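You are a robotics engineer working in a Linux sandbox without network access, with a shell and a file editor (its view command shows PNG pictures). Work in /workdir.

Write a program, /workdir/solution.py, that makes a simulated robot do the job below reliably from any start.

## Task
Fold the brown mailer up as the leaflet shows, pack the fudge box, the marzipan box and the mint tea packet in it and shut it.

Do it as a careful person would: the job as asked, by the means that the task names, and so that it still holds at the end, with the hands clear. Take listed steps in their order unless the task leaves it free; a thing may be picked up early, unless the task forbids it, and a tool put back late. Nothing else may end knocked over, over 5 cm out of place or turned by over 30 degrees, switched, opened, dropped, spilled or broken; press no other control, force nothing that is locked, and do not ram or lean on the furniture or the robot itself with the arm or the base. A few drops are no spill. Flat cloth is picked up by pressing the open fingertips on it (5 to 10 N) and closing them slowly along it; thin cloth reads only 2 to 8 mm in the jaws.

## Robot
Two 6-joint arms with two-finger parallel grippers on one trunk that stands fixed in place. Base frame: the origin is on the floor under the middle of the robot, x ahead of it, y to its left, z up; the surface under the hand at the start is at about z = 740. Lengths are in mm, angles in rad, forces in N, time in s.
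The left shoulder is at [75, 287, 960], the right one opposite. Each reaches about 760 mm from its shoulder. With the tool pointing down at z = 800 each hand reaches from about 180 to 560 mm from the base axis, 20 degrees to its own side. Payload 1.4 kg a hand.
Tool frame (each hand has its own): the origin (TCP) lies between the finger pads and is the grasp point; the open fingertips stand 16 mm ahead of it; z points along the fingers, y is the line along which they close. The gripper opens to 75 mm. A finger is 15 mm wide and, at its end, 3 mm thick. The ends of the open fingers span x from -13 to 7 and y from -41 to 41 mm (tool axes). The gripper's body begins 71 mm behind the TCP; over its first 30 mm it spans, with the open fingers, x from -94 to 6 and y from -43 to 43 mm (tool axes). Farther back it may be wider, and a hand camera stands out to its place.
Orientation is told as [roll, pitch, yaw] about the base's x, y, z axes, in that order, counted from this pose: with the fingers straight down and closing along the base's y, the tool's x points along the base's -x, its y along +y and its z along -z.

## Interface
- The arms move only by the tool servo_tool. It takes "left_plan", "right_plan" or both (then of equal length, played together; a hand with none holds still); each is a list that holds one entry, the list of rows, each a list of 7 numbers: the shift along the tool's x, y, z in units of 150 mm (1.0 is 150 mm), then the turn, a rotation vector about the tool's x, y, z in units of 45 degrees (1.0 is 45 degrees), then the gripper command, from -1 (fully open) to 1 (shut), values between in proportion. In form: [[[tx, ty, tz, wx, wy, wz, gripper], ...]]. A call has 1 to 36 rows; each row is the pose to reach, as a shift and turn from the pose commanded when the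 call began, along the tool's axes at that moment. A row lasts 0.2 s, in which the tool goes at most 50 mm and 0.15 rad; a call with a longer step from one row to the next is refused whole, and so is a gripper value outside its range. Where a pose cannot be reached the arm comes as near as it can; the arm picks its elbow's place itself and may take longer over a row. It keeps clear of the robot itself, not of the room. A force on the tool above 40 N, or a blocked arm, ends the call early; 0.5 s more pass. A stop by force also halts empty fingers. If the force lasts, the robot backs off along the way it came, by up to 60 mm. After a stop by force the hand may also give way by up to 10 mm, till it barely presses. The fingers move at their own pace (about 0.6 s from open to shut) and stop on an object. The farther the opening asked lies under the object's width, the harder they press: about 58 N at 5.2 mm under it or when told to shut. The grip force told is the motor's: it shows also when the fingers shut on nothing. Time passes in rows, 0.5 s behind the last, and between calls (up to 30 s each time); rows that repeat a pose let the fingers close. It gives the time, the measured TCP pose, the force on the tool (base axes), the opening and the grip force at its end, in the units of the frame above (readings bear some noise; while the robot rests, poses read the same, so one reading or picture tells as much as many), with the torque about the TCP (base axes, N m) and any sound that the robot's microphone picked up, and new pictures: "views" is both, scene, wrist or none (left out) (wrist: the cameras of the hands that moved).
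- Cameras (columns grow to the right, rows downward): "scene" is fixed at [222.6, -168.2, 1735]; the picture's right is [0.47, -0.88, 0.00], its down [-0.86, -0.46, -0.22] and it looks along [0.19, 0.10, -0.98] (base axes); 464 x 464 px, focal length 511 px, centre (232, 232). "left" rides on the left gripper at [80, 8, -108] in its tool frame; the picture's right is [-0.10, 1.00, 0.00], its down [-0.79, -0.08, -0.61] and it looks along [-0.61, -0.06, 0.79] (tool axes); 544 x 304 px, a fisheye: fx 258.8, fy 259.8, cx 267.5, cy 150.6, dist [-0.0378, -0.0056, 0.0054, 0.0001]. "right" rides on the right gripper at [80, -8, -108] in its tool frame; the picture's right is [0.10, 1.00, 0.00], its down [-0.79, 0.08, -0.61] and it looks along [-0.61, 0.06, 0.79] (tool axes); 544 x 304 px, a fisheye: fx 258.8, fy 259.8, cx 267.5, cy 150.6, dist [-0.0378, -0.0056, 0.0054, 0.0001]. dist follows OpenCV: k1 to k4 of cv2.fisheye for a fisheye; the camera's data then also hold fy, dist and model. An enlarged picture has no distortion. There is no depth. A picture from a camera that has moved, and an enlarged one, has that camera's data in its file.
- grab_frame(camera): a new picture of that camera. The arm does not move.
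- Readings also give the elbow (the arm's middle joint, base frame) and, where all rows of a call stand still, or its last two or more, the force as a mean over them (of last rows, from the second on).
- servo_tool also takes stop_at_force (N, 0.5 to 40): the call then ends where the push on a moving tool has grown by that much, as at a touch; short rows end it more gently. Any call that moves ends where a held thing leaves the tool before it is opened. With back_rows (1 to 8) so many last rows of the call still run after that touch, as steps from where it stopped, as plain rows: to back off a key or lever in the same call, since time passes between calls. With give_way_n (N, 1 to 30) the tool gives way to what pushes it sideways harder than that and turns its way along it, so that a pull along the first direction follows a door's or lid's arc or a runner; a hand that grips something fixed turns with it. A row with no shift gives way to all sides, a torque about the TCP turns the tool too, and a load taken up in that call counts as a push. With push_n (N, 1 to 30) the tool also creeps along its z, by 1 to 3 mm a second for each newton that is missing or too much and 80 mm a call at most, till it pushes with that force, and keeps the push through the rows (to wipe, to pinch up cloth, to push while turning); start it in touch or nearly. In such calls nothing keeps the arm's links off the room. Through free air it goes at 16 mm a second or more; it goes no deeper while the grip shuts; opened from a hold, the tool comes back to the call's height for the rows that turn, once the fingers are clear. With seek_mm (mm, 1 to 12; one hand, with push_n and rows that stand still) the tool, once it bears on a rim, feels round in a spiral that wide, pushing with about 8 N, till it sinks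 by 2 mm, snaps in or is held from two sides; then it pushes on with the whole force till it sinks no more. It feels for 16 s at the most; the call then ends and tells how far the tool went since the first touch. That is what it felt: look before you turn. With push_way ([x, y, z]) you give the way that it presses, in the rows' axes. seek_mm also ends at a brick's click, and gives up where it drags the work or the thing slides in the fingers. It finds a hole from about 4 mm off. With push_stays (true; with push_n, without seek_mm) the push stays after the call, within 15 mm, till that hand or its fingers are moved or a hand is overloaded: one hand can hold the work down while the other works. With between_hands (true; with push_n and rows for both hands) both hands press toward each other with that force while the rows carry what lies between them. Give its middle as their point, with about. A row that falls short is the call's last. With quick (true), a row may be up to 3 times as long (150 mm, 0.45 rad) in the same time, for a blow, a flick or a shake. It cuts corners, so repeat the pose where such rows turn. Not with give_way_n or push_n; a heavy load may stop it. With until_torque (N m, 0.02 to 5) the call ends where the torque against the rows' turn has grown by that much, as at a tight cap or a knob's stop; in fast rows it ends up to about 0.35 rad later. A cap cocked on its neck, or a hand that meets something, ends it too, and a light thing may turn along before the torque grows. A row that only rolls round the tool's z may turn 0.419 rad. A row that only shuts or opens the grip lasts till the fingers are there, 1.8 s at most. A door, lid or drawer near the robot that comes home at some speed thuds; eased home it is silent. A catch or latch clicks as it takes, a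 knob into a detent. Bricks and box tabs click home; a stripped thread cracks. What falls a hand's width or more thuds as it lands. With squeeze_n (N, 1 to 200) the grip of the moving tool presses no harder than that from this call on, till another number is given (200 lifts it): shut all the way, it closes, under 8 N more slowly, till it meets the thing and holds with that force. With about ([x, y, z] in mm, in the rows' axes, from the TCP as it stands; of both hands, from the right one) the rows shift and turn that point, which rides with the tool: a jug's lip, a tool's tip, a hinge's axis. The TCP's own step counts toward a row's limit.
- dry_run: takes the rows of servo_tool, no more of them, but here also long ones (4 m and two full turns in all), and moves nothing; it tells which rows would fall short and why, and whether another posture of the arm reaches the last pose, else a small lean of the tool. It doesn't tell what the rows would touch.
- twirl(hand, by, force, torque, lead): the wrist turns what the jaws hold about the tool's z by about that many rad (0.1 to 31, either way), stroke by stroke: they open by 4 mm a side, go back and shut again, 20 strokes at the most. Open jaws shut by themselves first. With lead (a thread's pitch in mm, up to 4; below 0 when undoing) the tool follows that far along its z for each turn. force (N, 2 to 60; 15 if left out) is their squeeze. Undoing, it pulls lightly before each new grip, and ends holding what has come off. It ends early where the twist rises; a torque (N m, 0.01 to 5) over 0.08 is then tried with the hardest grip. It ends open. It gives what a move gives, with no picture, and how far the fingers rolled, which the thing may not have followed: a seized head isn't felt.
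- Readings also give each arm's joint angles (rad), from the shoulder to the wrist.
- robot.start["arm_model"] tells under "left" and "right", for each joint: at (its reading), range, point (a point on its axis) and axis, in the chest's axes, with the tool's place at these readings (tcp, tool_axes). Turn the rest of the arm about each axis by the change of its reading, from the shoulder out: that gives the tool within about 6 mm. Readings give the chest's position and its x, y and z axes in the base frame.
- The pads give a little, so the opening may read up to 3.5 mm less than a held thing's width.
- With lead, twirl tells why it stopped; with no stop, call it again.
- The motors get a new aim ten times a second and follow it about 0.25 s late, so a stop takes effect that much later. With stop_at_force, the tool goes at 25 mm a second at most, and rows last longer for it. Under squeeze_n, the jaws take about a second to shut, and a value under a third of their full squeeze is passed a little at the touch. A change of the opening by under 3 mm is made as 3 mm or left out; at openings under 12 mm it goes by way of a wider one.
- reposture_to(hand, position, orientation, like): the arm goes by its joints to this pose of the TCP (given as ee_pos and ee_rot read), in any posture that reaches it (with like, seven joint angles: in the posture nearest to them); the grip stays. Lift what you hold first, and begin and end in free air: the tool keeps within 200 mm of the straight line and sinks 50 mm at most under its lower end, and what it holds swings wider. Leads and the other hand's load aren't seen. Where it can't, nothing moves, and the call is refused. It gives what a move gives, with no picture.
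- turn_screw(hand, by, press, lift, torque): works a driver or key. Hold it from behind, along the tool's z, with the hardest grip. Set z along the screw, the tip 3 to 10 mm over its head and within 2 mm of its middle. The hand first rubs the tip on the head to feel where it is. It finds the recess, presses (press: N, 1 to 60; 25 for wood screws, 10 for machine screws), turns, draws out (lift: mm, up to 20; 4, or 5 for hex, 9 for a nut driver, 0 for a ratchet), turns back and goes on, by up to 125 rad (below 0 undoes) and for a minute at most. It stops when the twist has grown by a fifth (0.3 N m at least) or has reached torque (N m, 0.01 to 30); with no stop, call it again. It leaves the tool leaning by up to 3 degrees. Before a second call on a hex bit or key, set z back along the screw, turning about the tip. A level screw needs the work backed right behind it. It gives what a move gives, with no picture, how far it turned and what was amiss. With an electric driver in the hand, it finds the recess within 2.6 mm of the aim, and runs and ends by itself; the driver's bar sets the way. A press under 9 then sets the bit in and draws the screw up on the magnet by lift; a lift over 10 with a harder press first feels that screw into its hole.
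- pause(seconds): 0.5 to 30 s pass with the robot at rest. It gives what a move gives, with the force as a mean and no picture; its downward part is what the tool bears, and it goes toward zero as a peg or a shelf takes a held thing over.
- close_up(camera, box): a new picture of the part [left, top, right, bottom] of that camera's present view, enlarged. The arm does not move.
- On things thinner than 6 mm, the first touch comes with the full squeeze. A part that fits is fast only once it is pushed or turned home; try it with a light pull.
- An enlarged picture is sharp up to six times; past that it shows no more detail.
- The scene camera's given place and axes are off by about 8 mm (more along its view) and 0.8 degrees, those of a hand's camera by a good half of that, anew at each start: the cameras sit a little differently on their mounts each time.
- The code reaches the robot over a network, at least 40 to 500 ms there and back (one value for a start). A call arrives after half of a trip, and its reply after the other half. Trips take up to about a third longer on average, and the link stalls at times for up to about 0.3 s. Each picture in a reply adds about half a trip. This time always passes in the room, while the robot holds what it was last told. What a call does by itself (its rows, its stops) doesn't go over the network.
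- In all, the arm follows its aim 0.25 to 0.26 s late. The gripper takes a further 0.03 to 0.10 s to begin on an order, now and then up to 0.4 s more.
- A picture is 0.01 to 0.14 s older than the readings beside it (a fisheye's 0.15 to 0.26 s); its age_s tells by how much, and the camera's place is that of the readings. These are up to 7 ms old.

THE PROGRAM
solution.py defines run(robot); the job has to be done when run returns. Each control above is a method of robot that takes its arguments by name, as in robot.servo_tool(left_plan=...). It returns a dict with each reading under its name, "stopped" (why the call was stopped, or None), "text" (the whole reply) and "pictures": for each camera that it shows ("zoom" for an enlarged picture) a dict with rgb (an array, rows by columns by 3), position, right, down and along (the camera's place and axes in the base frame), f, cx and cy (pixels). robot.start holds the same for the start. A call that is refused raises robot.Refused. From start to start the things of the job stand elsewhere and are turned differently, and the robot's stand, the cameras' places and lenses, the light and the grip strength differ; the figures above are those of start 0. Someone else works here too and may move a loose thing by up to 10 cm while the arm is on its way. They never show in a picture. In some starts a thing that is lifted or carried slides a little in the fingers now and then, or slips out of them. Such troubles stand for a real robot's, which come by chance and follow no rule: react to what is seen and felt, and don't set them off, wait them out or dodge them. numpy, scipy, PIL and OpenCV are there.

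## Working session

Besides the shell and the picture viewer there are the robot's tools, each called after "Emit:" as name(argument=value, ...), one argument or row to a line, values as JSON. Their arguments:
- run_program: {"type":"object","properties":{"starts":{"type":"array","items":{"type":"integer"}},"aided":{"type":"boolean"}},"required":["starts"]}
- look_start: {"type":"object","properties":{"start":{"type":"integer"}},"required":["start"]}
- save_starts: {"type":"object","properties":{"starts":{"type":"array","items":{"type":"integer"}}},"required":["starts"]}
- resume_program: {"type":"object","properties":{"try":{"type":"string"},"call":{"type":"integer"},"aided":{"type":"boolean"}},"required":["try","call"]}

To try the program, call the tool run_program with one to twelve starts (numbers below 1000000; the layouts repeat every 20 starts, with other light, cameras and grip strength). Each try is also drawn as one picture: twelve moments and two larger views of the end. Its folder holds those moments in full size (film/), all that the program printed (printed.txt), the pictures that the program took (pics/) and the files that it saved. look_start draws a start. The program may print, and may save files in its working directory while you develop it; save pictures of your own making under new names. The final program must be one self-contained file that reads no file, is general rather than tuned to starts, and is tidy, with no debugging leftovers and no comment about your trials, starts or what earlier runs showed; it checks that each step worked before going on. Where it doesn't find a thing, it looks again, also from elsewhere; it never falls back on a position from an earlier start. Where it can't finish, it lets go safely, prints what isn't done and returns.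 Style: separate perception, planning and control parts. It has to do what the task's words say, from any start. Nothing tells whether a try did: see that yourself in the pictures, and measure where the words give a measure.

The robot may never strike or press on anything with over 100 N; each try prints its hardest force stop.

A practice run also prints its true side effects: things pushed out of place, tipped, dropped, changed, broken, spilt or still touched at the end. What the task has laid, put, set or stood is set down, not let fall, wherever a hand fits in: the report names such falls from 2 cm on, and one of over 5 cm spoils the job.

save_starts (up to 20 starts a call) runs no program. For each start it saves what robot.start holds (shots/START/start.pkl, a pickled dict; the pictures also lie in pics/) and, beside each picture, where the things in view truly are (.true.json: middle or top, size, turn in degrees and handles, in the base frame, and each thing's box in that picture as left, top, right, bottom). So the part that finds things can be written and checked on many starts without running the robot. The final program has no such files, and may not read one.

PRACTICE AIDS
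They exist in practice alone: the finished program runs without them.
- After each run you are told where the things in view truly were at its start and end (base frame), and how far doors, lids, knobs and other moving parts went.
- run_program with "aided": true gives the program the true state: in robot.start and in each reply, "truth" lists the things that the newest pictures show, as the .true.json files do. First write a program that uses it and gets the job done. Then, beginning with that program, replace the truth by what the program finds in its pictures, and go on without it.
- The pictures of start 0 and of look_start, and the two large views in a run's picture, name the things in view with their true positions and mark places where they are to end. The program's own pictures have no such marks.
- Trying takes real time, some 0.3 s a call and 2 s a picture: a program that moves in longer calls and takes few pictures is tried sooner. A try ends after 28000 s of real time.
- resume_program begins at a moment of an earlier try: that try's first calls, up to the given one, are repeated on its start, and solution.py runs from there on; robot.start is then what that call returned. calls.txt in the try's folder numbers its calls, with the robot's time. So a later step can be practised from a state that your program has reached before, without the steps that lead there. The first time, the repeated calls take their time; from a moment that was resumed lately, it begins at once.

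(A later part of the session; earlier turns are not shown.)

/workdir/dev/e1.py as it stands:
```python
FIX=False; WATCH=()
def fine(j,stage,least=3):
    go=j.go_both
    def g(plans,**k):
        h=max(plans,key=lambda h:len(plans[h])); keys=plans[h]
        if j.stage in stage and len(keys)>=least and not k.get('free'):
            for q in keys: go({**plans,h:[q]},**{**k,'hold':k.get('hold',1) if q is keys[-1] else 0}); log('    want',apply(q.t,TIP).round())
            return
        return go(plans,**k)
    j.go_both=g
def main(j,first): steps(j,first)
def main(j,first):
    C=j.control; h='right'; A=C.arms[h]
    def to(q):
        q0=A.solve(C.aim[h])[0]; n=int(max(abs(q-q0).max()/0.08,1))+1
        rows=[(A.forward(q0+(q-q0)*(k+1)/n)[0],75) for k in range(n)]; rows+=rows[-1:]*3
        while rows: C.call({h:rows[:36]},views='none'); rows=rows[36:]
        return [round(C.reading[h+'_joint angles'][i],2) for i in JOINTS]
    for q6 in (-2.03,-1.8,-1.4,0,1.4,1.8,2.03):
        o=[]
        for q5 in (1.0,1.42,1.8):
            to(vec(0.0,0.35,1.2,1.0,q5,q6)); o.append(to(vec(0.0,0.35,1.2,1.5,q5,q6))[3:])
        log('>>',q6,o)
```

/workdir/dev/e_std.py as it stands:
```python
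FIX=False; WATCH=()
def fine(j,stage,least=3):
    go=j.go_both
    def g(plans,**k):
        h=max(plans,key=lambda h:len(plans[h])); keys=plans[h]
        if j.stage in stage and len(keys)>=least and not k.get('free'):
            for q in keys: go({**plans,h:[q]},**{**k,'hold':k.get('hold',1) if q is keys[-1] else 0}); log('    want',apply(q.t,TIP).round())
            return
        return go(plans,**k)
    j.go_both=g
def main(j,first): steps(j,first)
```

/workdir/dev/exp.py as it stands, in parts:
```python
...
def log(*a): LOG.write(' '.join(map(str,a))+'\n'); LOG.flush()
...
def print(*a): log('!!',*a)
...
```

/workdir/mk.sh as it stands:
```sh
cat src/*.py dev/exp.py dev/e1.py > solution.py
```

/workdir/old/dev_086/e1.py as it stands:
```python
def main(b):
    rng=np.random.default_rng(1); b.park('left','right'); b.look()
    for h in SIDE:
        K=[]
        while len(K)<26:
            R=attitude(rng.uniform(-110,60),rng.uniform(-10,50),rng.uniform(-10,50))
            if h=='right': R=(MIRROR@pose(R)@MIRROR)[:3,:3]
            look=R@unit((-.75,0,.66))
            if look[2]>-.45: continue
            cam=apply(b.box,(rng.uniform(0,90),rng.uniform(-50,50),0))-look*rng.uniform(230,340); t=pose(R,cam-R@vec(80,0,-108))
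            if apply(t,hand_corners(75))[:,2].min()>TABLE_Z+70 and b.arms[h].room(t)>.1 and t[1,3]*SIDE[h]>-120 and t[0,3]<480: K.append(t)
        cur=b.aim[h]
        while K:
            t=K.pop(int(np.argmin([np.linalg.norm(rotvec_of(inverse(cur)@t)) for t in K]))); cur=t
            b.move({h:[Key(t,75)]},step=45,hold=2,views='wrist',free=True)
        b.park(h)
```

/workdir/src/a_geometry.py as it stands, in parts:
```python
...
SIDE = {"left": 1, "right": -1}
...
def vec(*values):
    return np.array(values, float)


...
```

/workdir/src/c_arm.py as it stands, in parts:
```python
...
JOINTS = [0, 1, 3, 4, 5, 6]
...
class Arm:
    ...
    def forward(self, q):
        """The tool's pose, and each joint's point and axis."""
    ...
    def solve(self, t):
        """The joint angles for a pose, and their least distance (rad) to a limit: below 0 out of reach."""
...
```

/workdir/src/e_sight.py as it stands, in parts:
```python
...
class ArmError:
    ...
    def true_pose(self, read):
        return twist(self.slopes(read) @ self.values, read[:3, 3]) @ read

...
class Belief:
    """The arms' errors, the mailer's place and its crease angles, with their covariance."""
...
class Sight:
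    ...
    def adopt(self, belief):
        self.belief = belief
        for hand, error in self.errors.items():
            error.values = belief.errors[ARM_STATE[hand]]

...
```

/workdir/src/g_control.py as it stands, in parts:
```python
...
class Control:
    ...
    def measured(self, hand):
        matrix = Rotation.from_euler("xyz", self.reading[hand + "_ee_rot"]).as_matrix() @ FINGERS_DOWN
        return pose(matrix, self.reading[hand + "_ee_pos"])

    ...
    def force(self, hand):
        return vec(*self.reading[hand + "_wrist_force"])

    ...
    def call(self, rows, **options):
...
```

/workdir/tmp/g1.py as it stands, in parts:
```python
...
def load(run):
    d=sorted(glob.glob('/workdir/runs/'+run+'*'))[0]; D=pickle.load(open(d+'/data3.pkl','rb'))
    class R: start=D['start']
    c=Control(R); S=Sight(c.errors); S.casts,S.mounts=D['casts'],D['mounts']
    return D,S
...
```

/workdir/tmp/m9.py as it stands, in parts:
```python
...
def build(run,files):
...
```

Emit:
run_program(
  starts=[41],
)

```text
start 41: the program ran to its end; ended at 135 s after 43 calls; force stops 0; side effects: none; picture: runs/154_start41/film.png
truly, at the start (base frame, mm): brown mailer middle [379.0, 29.0, 741.0], turned -77.0 degrees; fudge box middle [516.0, 246.0, 749.0], turned -25.0 degrees; brown mailer inside top [382.0, 30.0, 743.0], turned -77.0 degrees; marzipan box middle [363.0, -273.0, 749.0], turned 38.0 degrees; mint tea packet middle [530.0, -155.0, 749.0], turned 134.0 degrees; brown mailer left front ear middle [266.0, 123.0, 741.0], turned to -0.0 degrees (shut 90.0, open 0.0); brown mailer left outer wall middle [351.0, 151.0, 741.0], turned to -0.0 degrees (shut 90.0, open 0.0); brown mailer left wall top middle [343.0, 185.0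, 741.0], turned to 0.0 degrees (shut 90.0, open 0.0); brown mailer front wall middle [291.0, 9.0, 741.0], turned to 0.0 degrees (shut 90.0, open 0.0); brown mailer left inner wall middle [336.0, 218.0, 741.0], turned to 0.0 degrees (shut 90.0, open 0.0); brown mailer left back ear middle [440.0, 162.0, 741.0], turned to 0.0 degrees (shut 90.0, open 0.0); brown mailer back wall middle [467.0, 49.0, 741.0], turned to -0.0 degrees (shut 90.0, open 0.0); brown mailer right front ear middle [317.0, -104.0, 741.0], turned to -0.0 degrees (shut 90.0, open 0.0); brown mailer right outer wall middle [406.0, -93.0, 741.0], turned to -0.0 degrees (shut 90.0, open 0.0); brown mailer left lid wing middle [531.0, 171.0, 741.0], turned to 0.0 degrees (shut 90.0, open 0.0); brown mailer right wall top middle [414.0, -127.0, 741.0], turned to 0.0 degrees (shut 90.0, open 0.0)
truly, at the end (base frame, mm): brown mailer middle [379.0, 29.0, 741.0], turned -77.0 degrees; fudge box middle [516.0, 246.0, 749.0], turned -25.0 degrees; brown mailer inside top [382.0, 30.0, 743.0], turned -77.0 degrees; marzipan box middle [363.0, -273.0, 749.0], turned 38.0 degrees; mint tea packet middle [530.0, -155.0, 749.0], turned 134.0 degrees; brown mailer left front ear middle [266.0, 123.0, 741.0], turned to -0.0 degrees (shut 90.0, open 0.0); brown mailer left outer wall middle [351.0, 151.0, 741.0], turned to -0.0 degrees (shut 90.0, open 0.0); brown mailer left wall top middle [343.0, 185.0, 741.0], turned to 0.0 degrees (shut 90.0, open 0.0); brown mailer front wall middle [291.0, 9.0, 741.0], turned to 0.0 degrees (shut 90.0, open 0.0); brown mailer left inner wall middle [336.0, 218.0, 741.0], turned to 0.0 degrees (shut 90.0, open 0.0); brown mailer left back ear middle [440.0, 162.0, 741.0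], turned to 0.0 degrees (shut 90.0, open 0.0); long slat middle [411.0, -353.0, 770.0], turned -180.0 degrees; brown mailer back wall middle [467.0, 49.0, 741.0], turned to -0.0 degrees (shut 90.0, open 0.0); short slat middle [411.0, -393.0, 770.0], turned -180.0 degrees; long slat middle [411.0, -433.0, 770.0], turned -180.0 degrees; brown mailer right front ear middle [317.0, -104.0, 741.0], turned to -0.0 degrees (shut 90.0, open 0.0)
truly, parts that move: brown mailer left front ear turns from 90 (shut) to 0 (open) degrees: -0 at the start, -0 to -0 on the way, -0 at the end; brown mailer left outer wall turns from 90 (shut) to 0 (open) degrees: -0 at the start, -0 to -0 on the way, -0 at the end; brown mailer left wall top turns from 90 (shut) to 0 (open) degrees: 0 at the start, 0 to 0 on the way, 0 at the end; brown mailer front wall turns from 90 (shut) to 0 (open) degrees: 0 at the start, 0 to 0 on the way, 0 at the end; brown mailer left inner wall turns from 90 (shut) to 0 (open) degrees: 0 at the start, 0 to 0 on the way, 0 at the end; brown mailer left back ear turns from 90 (shut) to 0 (open) degrees: 0 at the start, 0 to 0 on the way, 0 at the end; brown mailer back wall turns from 90 (shut) to 0 (open) degrees: -0 at the start, -0 to -0 on the way, -0 at the end; brown mailer right front ear turns from 90 (shut) to 0 (open) degrees: -0 at the start, -0 to -0 on the way, -0 at the end
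```

```bash
cd /workdir; grep -E '>>|!!|out of' runs/154*/log.txt | cut -c1-200
```

```text
>> -2.03 [[1.46, 1.01, -2.02], [1.46, 1.42, -2.03], [1.46, 1.79, -2.02]]
>> -1.8 [[1.46, 1.01, -1.8], [1.46, 1.42, -1.8], [1.46, 1.79, -1.8]]
>> -1.4 [[1.46, 1.01, -1.41], [1.46, 1.41, -1.41], [1.46, 1.79, -1.4]]
>> 0 [[1.46, 1.01, -0.01], [1.46, 1.41, -0.0], [1.46, 1.79, -0.0]]
>> 1.4 [[1.46, 1.01, 1.4], [1.46, 1.42, 1.4], [1.46, 1.79, 1.4]]
>> 1.8 [[1.46, 1.01, 1.79], [1.46, 1.41, 1.8], [1.46, 1.79, 1.8]]
>> 2.03 [[1.46, 1.01, 2.02], [1.46, 1.41, 2.02], [1.46, 1.79, 2.03]]
```

```bash
cd /workdir; cp dev/e_std.py dev/e1.py; cat >> dev/e1.py <<'EOF'
def main(j,first):
    C=j.control; h='right'; A=C.arms[h]
    def to(q):
        q0=A.solve(C.aim[h])[0]; n=int(max(abs(q-q0).max()/0.06,1))+1
        rows=[(A.forward(q0+(q-q0)*(k+1)/n)[0],75) for k in range(n)]; rows+=rows[-1:]*3
        while rows: C.call({h:rows[:36]},views='none'); rows=rows[36:]
        log('>>',q.tolist(),[round(C.reading[h+'_joint angles'][i],2) for i in JOINTS],C.force(h),C.reading[h+'_wrist_torque'],(C.measured(h)[:3,3]-A.forward(q)[0][:3,3]).round())
    to(vec(0.1,0.5,1.2,1.2,1.42,-2.0))
    for q in ([0.29,0.9,0.7,1.2,1.41,-2.03],[0.29,0.9,0.7,1.45,1.41,-2.03],[0.29,1.09,0.69,1.44,1.41,-2.04],[0.29,1.09,0.69,1.2,1.41,-2.04],[0.29,1.09,0.69,1.44,1.41,-2.04],[0.29,1.09,0.69,1.44,1.41,-1.7],[0.1,1.09,0.69,1.44,1.41,-1.7],[0.1,1.09,0.69,1.44,1.41,-2.03]):
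        to(vec(*q))
    log('>>',C.reading['text'][:900])
EOF
sh mk.sh
```

```text
(no output)
```

Emit:
run_program(
  starts=[41],
  aided=true,
)

```text
start 41: the program ran to its end; ended at 32 s after 10 calls; force stops 0; side effects: none; picture: runs/155_start41/film.png
truly, at the start (base frame, mm): brown mailer middle [379.0, 29.0, 741.0], turned -77.0 degrees; fudge box middle [516.0, 246.0, 749.0], turned -25.0 degrees; brown mailer inside top [382.0, 30.0, 743.0], turned -77.0 degrees; marzipan box middle [363.0, -273.0, 749.0], turned 38.0 degrees; mint tea packet middle [530.0, -155.0, 749.0], turned 134.0 degrees; brown mailer left front ear middle [266.0, 123.0, 741.0], turned to -0.0 degrees (shut 90.0, open 0.0); brown mailer left outer wall middle [351.0, 151.0, 741.0], turned to -0.0 degrees (shut 90.0, open 0.0); brown mailer left wall top middle [343.0, 185.0, 741.0], turned to 0.0 degrees (shut 90.0, open 0.0); brown mailer front wall middle [291.0, 9.0, 741.0], turned to 0.0 degrees (shut 90.0, open 0.0); brown mailer left inner wall middle [336.0, 218.0, 741.0], turned to 0.0 degrees (shut 90.0, open 0.0); brown mailer left back ear middle [440.0, 162.0, 741.0], turned to 0.0 degrees (shut 90.0, open 0.0); brown mailer back wall middle [467.0, 49.0, 741.0], turned to -0.0 degrees (shut 90.0, open 0.0); brown mailer right front ear middle [317.0, -104.0, 741.0], turned to -0.0 degrees (shut 90.0, open 0.0); brown mailer right outer wall middle [406.0, -93.0, 741.0], turned to -0.0 degrees (shut 90.0, open 0.0); brown mailer left lid wing middle [531.0, 171.0, 741.0], turned to 0.0 degrees (shut 90.0, open 0.0); brown mailer right wall top middle [414.0, -127.0, 741.0], turned to 0.0 degrees (shut 90.0, open 0.0)
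truly, at the end (base frame, mm): brown mailer middle [379.0, 29.0, 741.0], turned -77.0 degrees; fudge box middle [516.0, 246.0, 749.0], turned -25.0 degrees; brown mailer inside top [382.0, 30.0, 743.0], turned -77.0 degrees; marzipan box middle [363.0, -273.0, 749.0], turned 38.0 degrees; mint tea packet middle [530.0, -155.0, 749.0], turned 134.0 degrees; long slat middle [411.0, -353.0, 770.0], turned -180.0 degrees; brown mailer left front ear middle [266.0, 123.0, 741.0], turned to -0.0 degrees (shut 90.0, open 0.0); brown mailer left outer wall middle [351.0, 151.0, 741.0], turned to -0.0 degrees (shut 90.0, open 0.0); brown mailer right inner wall middle [421.0, -160.0, 741.0], turned to 0.0 degrees (shut 90.0, open 0.0); brown mailer left wall top middle [343.0, 185.0, 741.0], turned to 0.0 degrees (shut 90.0, open 0.0); short slat middle [411.0, -393.0, 770.0], turned -180.0 degrees; brown mailer front wall middle [291.0, 9.0, 741.0], turned to 0.0 degrees (shut 90.0, open 0.0); brown mailer left inner wall middle [336.0, 218.0, 741.0], turned to 0.0 degrees (shut 90.0, open 0.0); brown mailer right back ear middle [491.0, -65.0, 741.0], turned to 0.0 degrees (shut 90.0, open 0.0); brown mailer right wall top middle [414.0, -127.0, 741.0], turned to 0.0 degrees (shut 90.0, open 0.0); brown mailer left back ear middle [440.0, 162.0, 741.0], turned to 0.0 degrees (shut 90.0, open 0.0)
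truly, parts that move: brown mailer left front ear turns from 90 (shut) to 0 (open) degrees: -0 at the start, -0 to -0 on the way, -0 at the end; brown mailer left outer wall turns from 90 (shut) to 0 (open) degrees: -0 at the start, -0 to -0 on the way, -0 at the end; brown mailer left wall top turns from 90 (shut) to 0 (open) degrees: 0 at the start, 0 to 0 on the way, 0 at the end; brown mailer front wall turns from 90 (shut) to 0 (open) degrees: 0 at the start, 0 to 0 on the way, 0 at the end; brown mailer left inner wall turns from 90 (shut) to 0 (open) degrees: 0 at the start, 0 to 0 on the way, 0 at the end; brown mailer left back ear turns from 90 (shut) to 0 (open) degrees: 0 at the start, 0 to 0 on the way, 0 at the end; brown mailer back wall turns from 90 (shut) to 0 (open) degrees: -0 at the start, -0 to -0 on the way, -0 at the end; brown mailer right front ear turns from 90 (shut) to 0 (open) degrees: -0 at the start, -0 to -0 on the way, -0 at the end
```

```bash
cd /workdir; grep -E '>>|!!|out of' runs/155*/log.txt | cut -c1-300
```

```text
>> [0.1, 0.5, 1.2, 1.2, 1.42, -2.0] [0.1, 0.49, 1.21, 1.21, 1.43, -1.99] [-7.5 -0.8 -1.7] [-0.07, 0.05, -0.05] [-3. -2.  0.]
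>> [0.29, 0.9, 0.7, 1.2, 1.41, -2.03] [0.29, 0.9, 0.7, 1.2, 1.42, -2.02] [-11.2  -3.1  -2.6] [-0.04, -0.06, -0.07] [ 1. -2.  1.]
>> [0.29, 0.9, 0.7, 1.45, 1.41, -2.03] [0.29, 0.9, 0.69, 1.35, 1.41, -2.02] [-3.1  0.1 -1.2] [0.18, -0.85, -0.09] [25.  6.  8.]
>> [0.29, 1.09, 0.69, 1.44, 1.41, -2.04] [0.29, 1.08, 0.71, 1.33, 1.41, -2.03] [-13.   -3.4  -1.6] [0.19, -0.77, -0.06] [23.  6.  2.]
>> [0.29, 1.09, 0.69, 1.2, 1.41, -2.04] [0.29, 1.09, 0.68, 1.21, 1.42, -2.03] [-12.3  -3.6  -0.2] [-0.04, 0.03, -0.05] [-1. -2.  2.]
>> [0.29, 1.09, 0.69, 1.44, 1.41, -2.04] [0.29, 1.09, 0.7, 1.33, 1.41, -2.04] [ 9.2  3.4 -2.6] [0.22, -0.84, -0.04] [24.  6. -2.]
>> [0.29, 1.09, 0.69, 1.44, 1.41, -1.7] [0.29, 1.09, 0.68, 1.32, 1.41, -1.71] [-7.9 -2.2 -2.3] [0.26, -0.98, 0.06] [30.  8.  2.]
>> [0.1, 1.09, 0.69, 1.44, 1.41, -1.7] [0.1, 1.09, 0.68, 1.32, 1.42, -1.71] [-13.8  -1.3  -2.9] [0.09, -1.03, 0.01] [32.  2.  1.]
>> [0.1, 1.09, 0.69, 1.44, 1.41, -2.03] [0.1, 1.09, 0.68, 1.32, 1.42, -2.02] [-14.3  -1.5  -3.5] [0.05, -1.06, -0.04] [32.  2.  3.]
>> clock: 32.1
```

```bash
cd /workdir; cp dev/e_std.py dev/e1.py; cat >> dev/e1.py <<'EOF'
def main(j,first):
    C=j.control
    def to(q):
        R={}
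        for h in SIDE:
            A=C.arms[h]; qq=q*vec(SIDE[h]*A.signs[0]*C.arms['left'].signs[0],1,1,1,1,1); q0=A.solve(C.aim[h])[0]; R[h]=(A,q0,qq)
        n=int(max(max(abs(qq-q0).max() for A,q0,qq in R.values())/0.06,1))+1
        rows={h:[(A.forward(q0+(qq-q0)*min(k+1,n)/n)[0],75) for k in range(n+3)] for h,(A,q0,qq) in R.items()}
        while rows['left']: C.call({h:r[:36] for h,r in rows.items()},views='none'); rows={h:r[36:] for h,r in rows.items()}
        log('>>',q[1:4].tolist(),[([round(C.reading[h+'_joint angles'][i],2) for i in JOINTS[1:4]],C.reading[h+'_wrist_torque'][1]) for h in SIDE],C.measured('left')[:3,3].round())
    for q2,q3 in ((0.3,1.5),(0.3,1.2),(0.3,0.9),(0.3,0.6),(0.7,0.6),(0.7,0.9),(0.7,1.2),(1.0,0.85),(1.0,0.6)):
        for q4 in (1.25,1.38,1.5): to(vec(0.2,q2,q3,q4,1.57,0))
EOF
sh mk.sh
```

```text
(no output)
```

Emit:
run_program(
  starts=[41,42],
  aided=true,
)

```text
start 41: the program ran to its end; ended at 63 s after 27 calls; force stops 0; side effects: none; picture: runs/156_start41/film.png
truly, at the start (base frame, mm): brown mailer middle [379.0, 29.0, 741.0], turned -77.0 degrees; fudge box middle [516.0, 246.0, 749.0], turned -25.0 degrees; brown mailer inside top [382.0, 30.0, 743.0], turned -77.0 degrees; marzipan box middle [363.0, -273.0, 749.0], turned 38.0 degrees; mint tea packet middle [530.0, -155.0, 749.0], turned 134.0 degrees; brown mailer left front ear middle [266.0, 123.0, 741.0], turned to -0.0 degrees (shut 90.0, open 0.0); brown mailer left outer wall middle [351.0, 151.0, 741.0], turned to -0.0 degrees (shut 90.0, open 0.0); brown mailer left wall top middle [343.0, 185.0, 741.0], turned to 0.0 degrees (shut 90.0, open 0.0); brown mailer front wall middle [291.0, 9.0, 741.0], turned to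 0.0 degrees (shut 90.0, open 0.0); brown mailer left inner wall middle [336.0, 218.0, 741.0], turned to 0.0 degrees (shut 90.0, open 0.0); brown mailer left back ear middle [440.0, 162.0, 741.0], turned to 0.0 degrees (shut 90.0, open 0.0); brown mailer back wall middle [467.0, 49.0, 741.0], turned to -0.0 degrees (shut 90.0, open 0.0); brown mailer right front ear middle [317.0, -104.0, 741.0], turned to -0.0 degrees (shut 90.0, open 0.0); brown mailer right outer wall middle [406.0, -93.0, 741.0], turned to -0.0 degrees (shut 90.0, open 0.0); brown mailer left lid wing middle [531.0, 171.0, 741.0], turned to 0.0 degrees (shut 90.0, open 0.0); brown mailer right wall top middle [414.0, -127.0, 741.0], turned to 0.0 degrees (shut 90.0, open 0.0)
truly, at the end (base frame, mm): brown mailer middle [379.0, 29.0, 741.0], turned -77.0 degrees; fudge box middle [516.0, 246.0, 749.0], turned -25.0 degrees; brown mailer inside top [382.0, 30.0, 743.0], turned -77.0 degrees; marzipan box middle [363.0, -273.0, 749.0], turned 38.0 degrees; mint tea packet middle [530.0, -155.0, 749.0], turned 134.0 degrees; brown mailer left lid wing middle [531.0, 171.0, 741.0], turned to 0.0 degrees (shut 90.0, open 0.0); brown mailer left back ear middle [440.0, 162.0, 741.0], turned to 0.0 degrees (shut 90.0, open 0.0); brown mailer right inner wall middle [421.0, -160.0, 741.0], turned to 0.0 degrees (shut 90.0, open 0.0); brown mailer right wall top middle [414.0, -127.0, 741.0], turned to 0.0 degrees (shut 90.0, open 0.0); brown mailer right back ear middle [491.0, -65.0, 741.0], turned to 0.0 degrees (shut 90.0, open 0.0); brown mailer lid middle [554.0, 69.0, 741.0], turned to -0.0 degrees (shut 90.0, open 0.0); long slat middle [411.0, -353.0, 770.0], turned -180.0 degrees; brown mailer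 left wall top middle [343.0, 185.0, 741.0], turned to 0.0 degrees (shut 90.0, open 0.0); brown mailer back wall middle [467.0, 49.0, 741.0], turned to -0.0 degrees (shut 90.0, open 0.0); brown mailer left outer wall middle [351.0, 151.0, 741.0], turned to -0.0 degrees (shut 90.0, open 0.0); brown mailer right outer wall middle [406.0, -93.0, 741.0], turned to -0.0 degrees (shut 90.0, open 0.0)
truly, parts that move: brown mailer left front ear turns from 90 (shut) to 0 (open) degrees: -0 at the start, -0 to -0 on the way, -0 at the end; brown mailer left outer wall turns from 90 (shut) to 0 (open) degrees: -0 at the start, -0 to -0 on the way, -0 at the end; brown mailer left wall top turns from 90 (shut) to 0 (open) degrees: 0 at the start, 0 to 0 on the way, 0 at the end; brown mailer front wall turns from 90 (shut) to 0 (open) degrees: 0 at the start, 0 to 0 on the way, 0 at the end; brown mailer left inner wall turns from 90 (shut) to 0 (open) degrees: 0 at the start, 0 to 0 on the way, 0 at the end; brown mailer left back ear turns from 90 (shut) to 0 (open) degrees: 0 at the start, 0 to 0 on the way, 0 at the end; brown mailer back wall turns from 90 (shut) to 0 (open) degrees: -0 at the start, -0 to -0 on the way, -0 at the end; brown mailer right front ear turns from 90 (shut) to 0 (open) degrees: -0 at the start, -0 to -0 on the way, -0 at the end

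start 42: the program ran to its end; ended at 55 s after 27 calls; force stops 0; side effects: none; picture: runs/156_start42/film.png
truly, at the start (base frame, mm): brown mailer middle [343.0, 41.0, 741.0], turned -59.0 degrees; fudge box middle [593.0, 267.0, 749.0], turned -36.0 degrees; brown mailer inside top [346.0, 43.0, 743.0], turned -59.0 degrees; marzipan box middle [282.0, -226.0, 749.0], turned 26.0 degrees; mint tea packet middle [597.0, -202.0, 749.0], turned -40.0 degrees; brown mailer left back ear middle [360.0, 187.0, 741.0], turned to 0.0 degrees (shut 90.0, open 0.0); brown mailer right front ear middle [326.0, -104.0, 741.0], turned to -0.0 degrees (shut 90.0, open 0.0); brown mailer left lid wing middle [444.0, 224.0, 741.0], turned to 0.0 degrees (shut 90.0, open 0.0); brown mailer right inner wall middle [442.0, -126.0, 741.0], turned to 0.0 degrees (shut 90.0, open 0.0); brown mailer right wall top middle [425.0, -96.0, 741.0], turned to 0.0 degrees (shut 90.0, open 0.0); long slat middle [411.0, -303.0, 770.0], turned -180.0 degrees; brown mailer right outer wall middle [407.0, -66.0, 741.0], turned to -0.0 degrees (shut 90.0, open 0.0); brown mailer left outer wall middle [279.0, 148.0, 741.0], turned to -0.0 degrees (shut 90.0, open 0.0); brown mailer back wall middle [421.0, 87.0, 741.0], turned to -0.0 degrees (shut 90.0, open 0.0); brown mailer left wall top middle [261.0, 178.0, 741.0], turned to 0.0 degrees (shut 90.0, open 0.0); brown mailer lid middle [497.0, 133.0, 741.0], turned to -0.0 degrees (shut 90.0, open 0.0)
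truly, at the end (base frame, mm): brown mailer middle [343.0, 41.0, 741.0], turned -59.0 degrees; fudge box middle [593.0, 267.0, 749.0], turned -36.0 degrees; brown mailer inside top [346.0, 43.0, 743.0], turned -59.0 degrees; marzipan box middle [282.0, -226.0, 749.0], turned 26.0 degrees; mint tea packet middle [597.0, -202.0, 749.0], turned -40.0 degrees; brown mailer left lid wing middle [444.0, 224.0, 741.0], turned to 0.0 degrees (shut 90.0, open 0.0); brown mailer tuck flap middle [570.0, 177.0, 741.0], turned to -0.0 degrees (shut 90.0, open 0.0); brown mailer lid middle [497.0, 133.0, 741.0], turned to -0.0 degrees (shut 90.0, open 0.0); brown mailer right inner wall middle [442.0, -126.0, 741.0], turned to 0.0 degrees (shut 90.0, open 0.0); long slat middle [411.0, -303.0, 770.0], turned -180.0 degrees; brown mailer right wall top middle [425.0, -96.0, 741.0], turned to 0.0 degrees (shut 90.0, open 0.0); short slat middle [411.0, -343.0, 770.0], turned -180.0 degrees; brown mailer left back ear middle [360.0, 187.0, 741.0], turned to 0.0 degrees (shut 90.0, open 0.0); brown mailer back wall middle [421.0, 87.0, 741.0], turned to -0.0 degrees (shut 90.0, open 0.0); brown mailer right lid wing middle [551.0, 43.0, 741.0], turned to 0.0 degrees (shut 90.0, open 0.0); brown mailer right outer wall middle [407.0, -66.0, 741.0], turned to -0.0 degrees (shut 90.0, open 0.0)
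truly, parts that move: brown mailer left back ear turns from 90 (shut) to 0 (open) degrees: 0 at the start, 0 to 0 on the way, 0 at the end; brown mailer right front ear turns from 90 (shut) to 0 (open) degrees: -0 at the start, -0 to -0 on the way, -0 at the end; brown mailer left lid wing turns from 90 (shut) to 0 (open) degrees: 0 at the start, 0 to 0 on the way, 0 at the end; brown mailer right inner wall turns from 90 (shut) to 0 (open) degrees: 0 at the start, 0 to 0 on the way, 0 at the end; brown mailer right wall top turns from 90 (shut) to 0 (open) degrees: 0 at the start, 0 to 0 on the way, 0 at the end; brown mailer right outer wall turns from 90 (shut) to 0 (open) degrees: -0 at the start, -0 to -0 on the way, -0 at the end; brown mailer left outer wall turns from 90 (shut) to 0 (open) degrees: -0 at the start, -0 to -0 on the way, -0 at the end; brown mailer back wall turns from 90 (shut) to 0 (open) degrees: -0 at the start, -0 to -0 on the way, -0 at the end
```

```bash
cd /workdir; grep -hE '>>|!!|out of' runs/156*/log.txt | cut -c1-200
```

```text
>> [0.3, 1.5, 1.25] [([0.3, 1.5, 1.25], -0.03), ([0.3, 1.5, 1.26], 0.02)] [381. 235. 970.]
>> [0.3, 1.5, 1.38] [([0.3, 1.5, 1.37], -0.04), ([0.3, 1.5, 1.37], -0.04)] [352. 240. 975.]
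>> [0.3, 1.5, 1.5] [([0.3, 1.5, 1.49], -0.04), ([0.3, 1.5, 1.47], -0.24)] [325. 246. 983.]
>> [0.3, 1.2, 1.25] [([0.3, 1.2, 1.26], 0.06), ([0.3, 1.2, 1.26], 0.09)] [ 438.  223. 1049.]
>> [0.3, 1.2, 1.38] [([0.3, 1.2, 1.37], -0.05), ([0.3, 1.2, 1.37], -0.07)] [ 413.  228. 1045.]
>> [0.3, 1.2, 1.5] [([0.3, 1.2, 1.5], -0.04), ([0.3, 1.2, 1.47], -0.25)] [ 383.  235. 1045.]
>> [0.3, 0.9, 1.25] [([0.3, 0.9, 1.26], 0.08), ([0.3, 0.9, 1.26], 0.05)] [ 473.  216. 1141.]
>> [0.3, 0.9, 1.38] [([0.3, 0.9, 1.37], -0.06), ([0.3, 0.9, 1.38], -0.06)] [ 450.  221. 1131.]
>> [0.3, 0.9, 1.5] [([0.3, 0.91, 1.48], -0.11), ([0.3, 0.9, 1.46], -0.33)] [ 423.  227. 1121.]
>> [0.3, 0.6, 1.25] [([0.3, 0.59, 1.27], 0.09), ([0.31, 0.57, 1.28], 0.03)] [ 478.  214. 1242.]
>> [0.3, 0.6, 1.38] [([0.3, 0.61, 1.36], -0.08), ([0.3, 0.61, 1.36], -0.08)] [ 461.  218. 1223.]
>> [0.3, 0.6, 1.5] [([0.28, 0.63, 1.47], -0.06), ([0.3, 0.6, 1.44], -0.46)] [ 436.  223. 1204.]
>> [0.7, 0.6, 1.25] [([0.69, 0.62, 1.25], 0.09), ([0.69, 0.62, 1.25], 0.09)] [ 554.  200. 1060.]
>> [0.7, 0.6, 1.38] [([0.69, 0.61, 1.36], -0.06), ([0.7, 0.6, 1.35], -0.19)] [ 530.  205. 1051.]
>> [0.7, 0.6, 1.5] [([0.69, 0.62, 1.48], -0.09), ([0.7, 0.61, 1.37], -0.95)] [ 503.  210. 1044.]
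>> [0.7, 0.9, 1.25] [([0.69, 0.91, 1.25], 0.02), ([0.7, 0.9, 1.26], 0.01)] [512. 208. 973.]
>> [0.7, 0.9, 1.38] [([0.7, 0.91, 1.37], -0.06), ([0.7, 0.91, 1.37], -0.03)] [485. 213. 971.]
>> [0.7, 0.9, 1.5] [([0.7, 0.9, 1.49], -0.06), ([0.7, 0.9, 1.41], -0.68)] [456. 220. 972.]
>> [0.7, 1.2, 1.25] [([0.7, 1.21, 1.25], 0.08), ([0.7, 1.2, 1.25], 0.09)] [446. 222. 898.]
>> [0.7, 1.2, 1.38] [([0.7, 1.21, 1.37], -0.07), ([0.7, 1.21, 1.37], -0.02)] [419. 228. 906.]
>> [0.7, 1.2, 1.5] [([0.7, 1.21, 1.49], -0.04), ([0.7, 1.2, 1.43], -0.48)] [392. 232. 916.]
>> [1.0, 0.85, 1.25] [([0.99, 0.86, 1.25], 0.05), ([1.0, 0.85, 1.26], 0.01)] [508. 208. 852.]
>> [1.0, 0.85, 1.38] [([0.99, 0.87, 1.36], -0.03), ([1.0, 0.85, 1.37], -0.11)] [481. 214. 857.]
>> [1.0, 0.85, 1.5] [([0.99, 0.86, 1.49], -0.03), ([1.0, 0.84, 1.37], -1.11)] [455. 220. 866.]
>> [1.0, 0.6, 1.25] [([0.98, 0.64, 1.24], 0.07), ([1.0, 0.6, 1.26], 0.08)] [561. 197. 910.]
>> [1.0, 0.6, 1.38] [([0.98, 0.64, 1.35], -0.07), ([1.0, 0.61, 1.31], -0.49)] [535. 203. 909.]
>> [1.0, 0.6, 1.5] [([0.98, 0.64, 1.47], -0.05), ([1.0, 0.61, 1.31], -1.38)] [506. 209. 910.]
>> [0.3, 1.5, 1.25] [([0.3, 1.5, 1.25], 0.03), ([0.3, 1.5, 1.26], 0.05)] [381. 235. 970.]
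>> [0.3, 1.5, 1.38] [([0.3, 1.51, 1.37], -0.05), ([0.3, 1.5, 1.37], -0.05)] [353. 241. 975.]
>> [0.3, 1.5, 1.5] [([0.3, 1.51, 1.49], -0.06), ([0.3, 1.5, 1.49], -0.06)] [326. 247. 983.]
>> [0.3, 1.2, 1.25] [([0.29, 1.22, 1.25], 0.09), ([0.29, 1.22, 1.25], 0.06)] [ 438.  224. 1048.]
>> [0.3, 1.2, 1.38] [([0.3, 1.2, 1.37], -0.1), ([0.3, 1.21, 1.36], -0.05)] [ 413.  229. 1046.]
>> [0.3, 1.2, 1.5] [([0.3, 1.21, 1.49], -0.03), ([0.3, 1.2, 1.49], -0.04)] [ 382.  233. 1045.]
>> [0.3, 0.9, 1.25] [([0.3, 0.89, 1.27], 0.05), ([0.29, 0.92, 1.26], 0.08)] [ 473.  217. 1144.]
>> [0.3, 0.9, 1.38] [([0.3, 0.89, 1.37], -0.1), ([0.29, 0.93, 1.36], -0.05)] [ 451.  221. 1133.]
>> [0.3, 0.9, 1.5] [([0.3, 0.91, 1.49], -0.08), ([0.3, 0.9, 1.49], -0.08)] [ 423.  227. 1121.]
>> [0.3, 0.6, 1.25] [([0.3, 0.6, 1.26], 0.11), ([0.29, 0.62, 1.25], 0.12)] [ 480.  214. 1240.]
>> [0.3, 0.6, 1.38] [([0.3, 0.6, 1.37], -0.08), ([0.29, 0.62, 1.36], -0.06)] [ 461.  217. 1224.]
>> [0.3, 0.6, 1.5] [([0.28, 0.63, 1.48], -0.11), ([0.31, 0.59, 1.49], -0.12)] [ 436.  223. 1205.]
>> [0.7, 0.6, 1.25] [([0.67, 0.65, 1.24], 0.03), ([0.71, 0.58, 1.28], 0.11)] [ 552.  198. 1061.]
>> [0.7, 0.6, 1.38] [([0.69, 0.62, 1.36], -0.09), ([0.7, 0.59, 1.38], -0.04)] [ 530.  204. 1051.]
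>> [0.7, 0.6, 1.5] [([0.68, 0.64, 1.47], -0.09), ([0.69, 0.61, 1.44], -0.43)] [ 501.  210. 1043.]
>> [0.7, 0.9, 1.25] [([0.7, 0.9, 1.26], 0.07), ([0.7, 0.9, 1.25], 0.09)] [512. 207. 974.]
>> [0.7, 0.9, 1.38] [([0.7, 0.92, 1.36], -0.05), ([0.7, 0.89, 1.38], -0.08)] [485. 213. 968.]
>> [0.7, 0.9, 1.5] [([0.7, 0.91, 1.48], -0.05), ([0.7, 0.9, 1.46], -0.29)] [456. 218. 970.]
>> [0.7, 1.2, 1.25] [([0.7, 1.2, 1.25], 0.08), ([0.71, 1.2, 1.26], 0.08)] [446. 221. 899.]
>> [0.7, 1.2, 1.38] [([0.7, 1.21, 1.37], -0.07), ([0.7, 1.19, 1.38], -0.08)] [418. 227. 905.]
>> [0.7, 1.2, 1.5] [([0.69, 1.22, 1.48], -0.06), ([0.7, 1.19, 1.48], -0.25)] [391. 233. 915.]
>> [1.0, 0.85, 1.25] [([1.0, 0.84, 1.26], 0.04), ([1.0, 0.86, 1.25], 0.04)] [510. 210. 853.]
>> [1.0, 0.85, 1.38] [([1.0, 0.85, 1.37], -0.03), ([1.0, 0.84, 1.38], -0.08)] [483. 216. 856.]
>> [1.0, 0.85, 1.5] [([1.0, 0.87, 1.48], -0.06), ([1.0, 0.86, 1.44], -0.42)] [454. 221. 863.]
>> [1.0, 0.6, 1.25] [([0.99, 0.61, 1.26], 0.04), ([1.0, 0.61, 1.26], 0.1)] [562. 196. 914.]
>> [1.0, 0.6, 1.38] [([0.98, 0.64, 1.35], -0.07), ([1.02, 0.56, 1.38], -0.17)] [535. 204. 910.]
>> [1.0, 0.6, 1.5] [([0.99, 0.62, 1.48], -0.05), ([1.0, 0.6, 1.4], -0.75)] [507. 209. 911.]
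```

```bash
cd /workdir; cat > tmp/m12.py <<'EOF'
exec(open('/workdir/tmp/m9.py').read().split("if __name__=='__main__':\n    S,b,shs")[0])
np.set_printoptions(precision=2,suppress=True)
for run,Q in (('152_start41',[(0.3,1.5,1.47),(0.3,0.6,1.44),(0.7,0.61,1.37),(0.7,0.9,1.41),(0.7,1.2,1.43),(1.0,0.84,1.37),(1.0,0.61,1.31)]),('152_start42',[(0.69,0.61,1.44),(0.7,0.9,1.46),(0.7,1.19,1.48),(1,0.86,1.44),(1,0.6,1.4)])):
    sts=pickle.load(open('runs/'+run+'/state3.pkl','rb')); st=[s for s in sts if s['stage']==10][0]
    S,b,shs=build(run,[]); b=Belief(*st['belief']); S.adopt(b); A=ARMS['right']; E=S.errors['right']
    for q in Q:
        t=A.forward(vec(-0.2*A.signs[0]*ARMS['left'].signs[0],*q,1.57,0))[0]; print(run,q,A.solve(E.true_pose(t))[0])
EOF
python3 tmp/m12.py; grep -n "class ArmError" -A32 src/*.py | cut -d- -f3- | head -60
```

```text
152_start41 (0.3, 1.5, 1.47) [ 0.2   0.4   1.37  1.59  1.55 -0.01]
152_start41 (0.3, 0.6, 1.44) [ 0.2   0.53  0.24  1.68  1.55 -0.01]
152_start41 (0.7, 0.61, 1.37) [ 0.2   0.92  0.24  1.63  1.55 -0.01]
152_start41 (0.7, 0.9, 1.41) [ 0.2   0.9   0.56  1.65  1.55 -0.01]
152_start41 (0.7, 1.2, 1.43) [ 0.2   0.82  1.    1.6   1.55 -0.01]
152_start41 (1.0, 0.84, 1.37) [ 0.2   1.29  0.29  1.73  1.55 -0.01]
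152_start41 (1.0, 0.61, 1.31) [ 0.2   1.21  0.24  1.58  1.55 -0.01]
152_start42 (0.69, 0.61, 1.44) [0.2  0.9  0.24 1.68 1.59 0.01]
152_start42 (0.7, 0.9, 1.46) [0.2  0.81 0.73 1.6  1.59 0.01]
152_start42 (0.7, 1.19, 1.48) [0.2  0.77 1.08 1.59 1.58 0.01]
152_start42 (1, 0.86, 1.44) [0.2  1.11 0.66 1.6  1.59 0.01]
152_start42 (1, 0.6, 1.4) [0.2  1.19 0.24 1.64 1.59 0.01]
src/e_sight.py:103:class ArmError:
    """How a hand truly lies off its reading: joint offsets, joints that sag under its weight, and a shift."""

    def __init__(self, arm, hand):
        self.arm, self.values = arm, ARM_SAG
        self.middle = self.joint_slopes(pose(FINGERS_DOWN, (360, 80 * SIDE[hand], 800)))[:3]

    def joint_slopes(self, t):
        """The tool's twist about its TCP for each joint parameter."""
        _, points, axes = self.arm.forward(self.arm.solve(t)[0])
        levers = np.cross(axes, apply(t, (-20, 0, -110)) - points) @ -UP / 100
        turns = np.hstack([np.eye(6), np.diag(levers)[:, 1:5]])
        return np.vstack([np.radians(np.cross(axes, t[:3, 3] - points)).T, axes.T]) @ turns

    def slopes(self, t):
        slopes = self.joint_slopes(t)
        slopes[:3] -= self.middle
        return np.hstack([slopes, np.eye(6, 3)])

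    def true_pose(self, read):
        return twist(self.slopes(read) @ self.values, read[:3, 3]) @ read

    def read_pose(self, true):
        read = true
        for _ in range(2):
            read = read @ inverse(self.true_pose(read)) @ true
        return read


class Shot:
    """A hand's picture, with the pose that the hand read and its camera's place on it."""

    def __init__(self, hand, view, read, mount, error):
```

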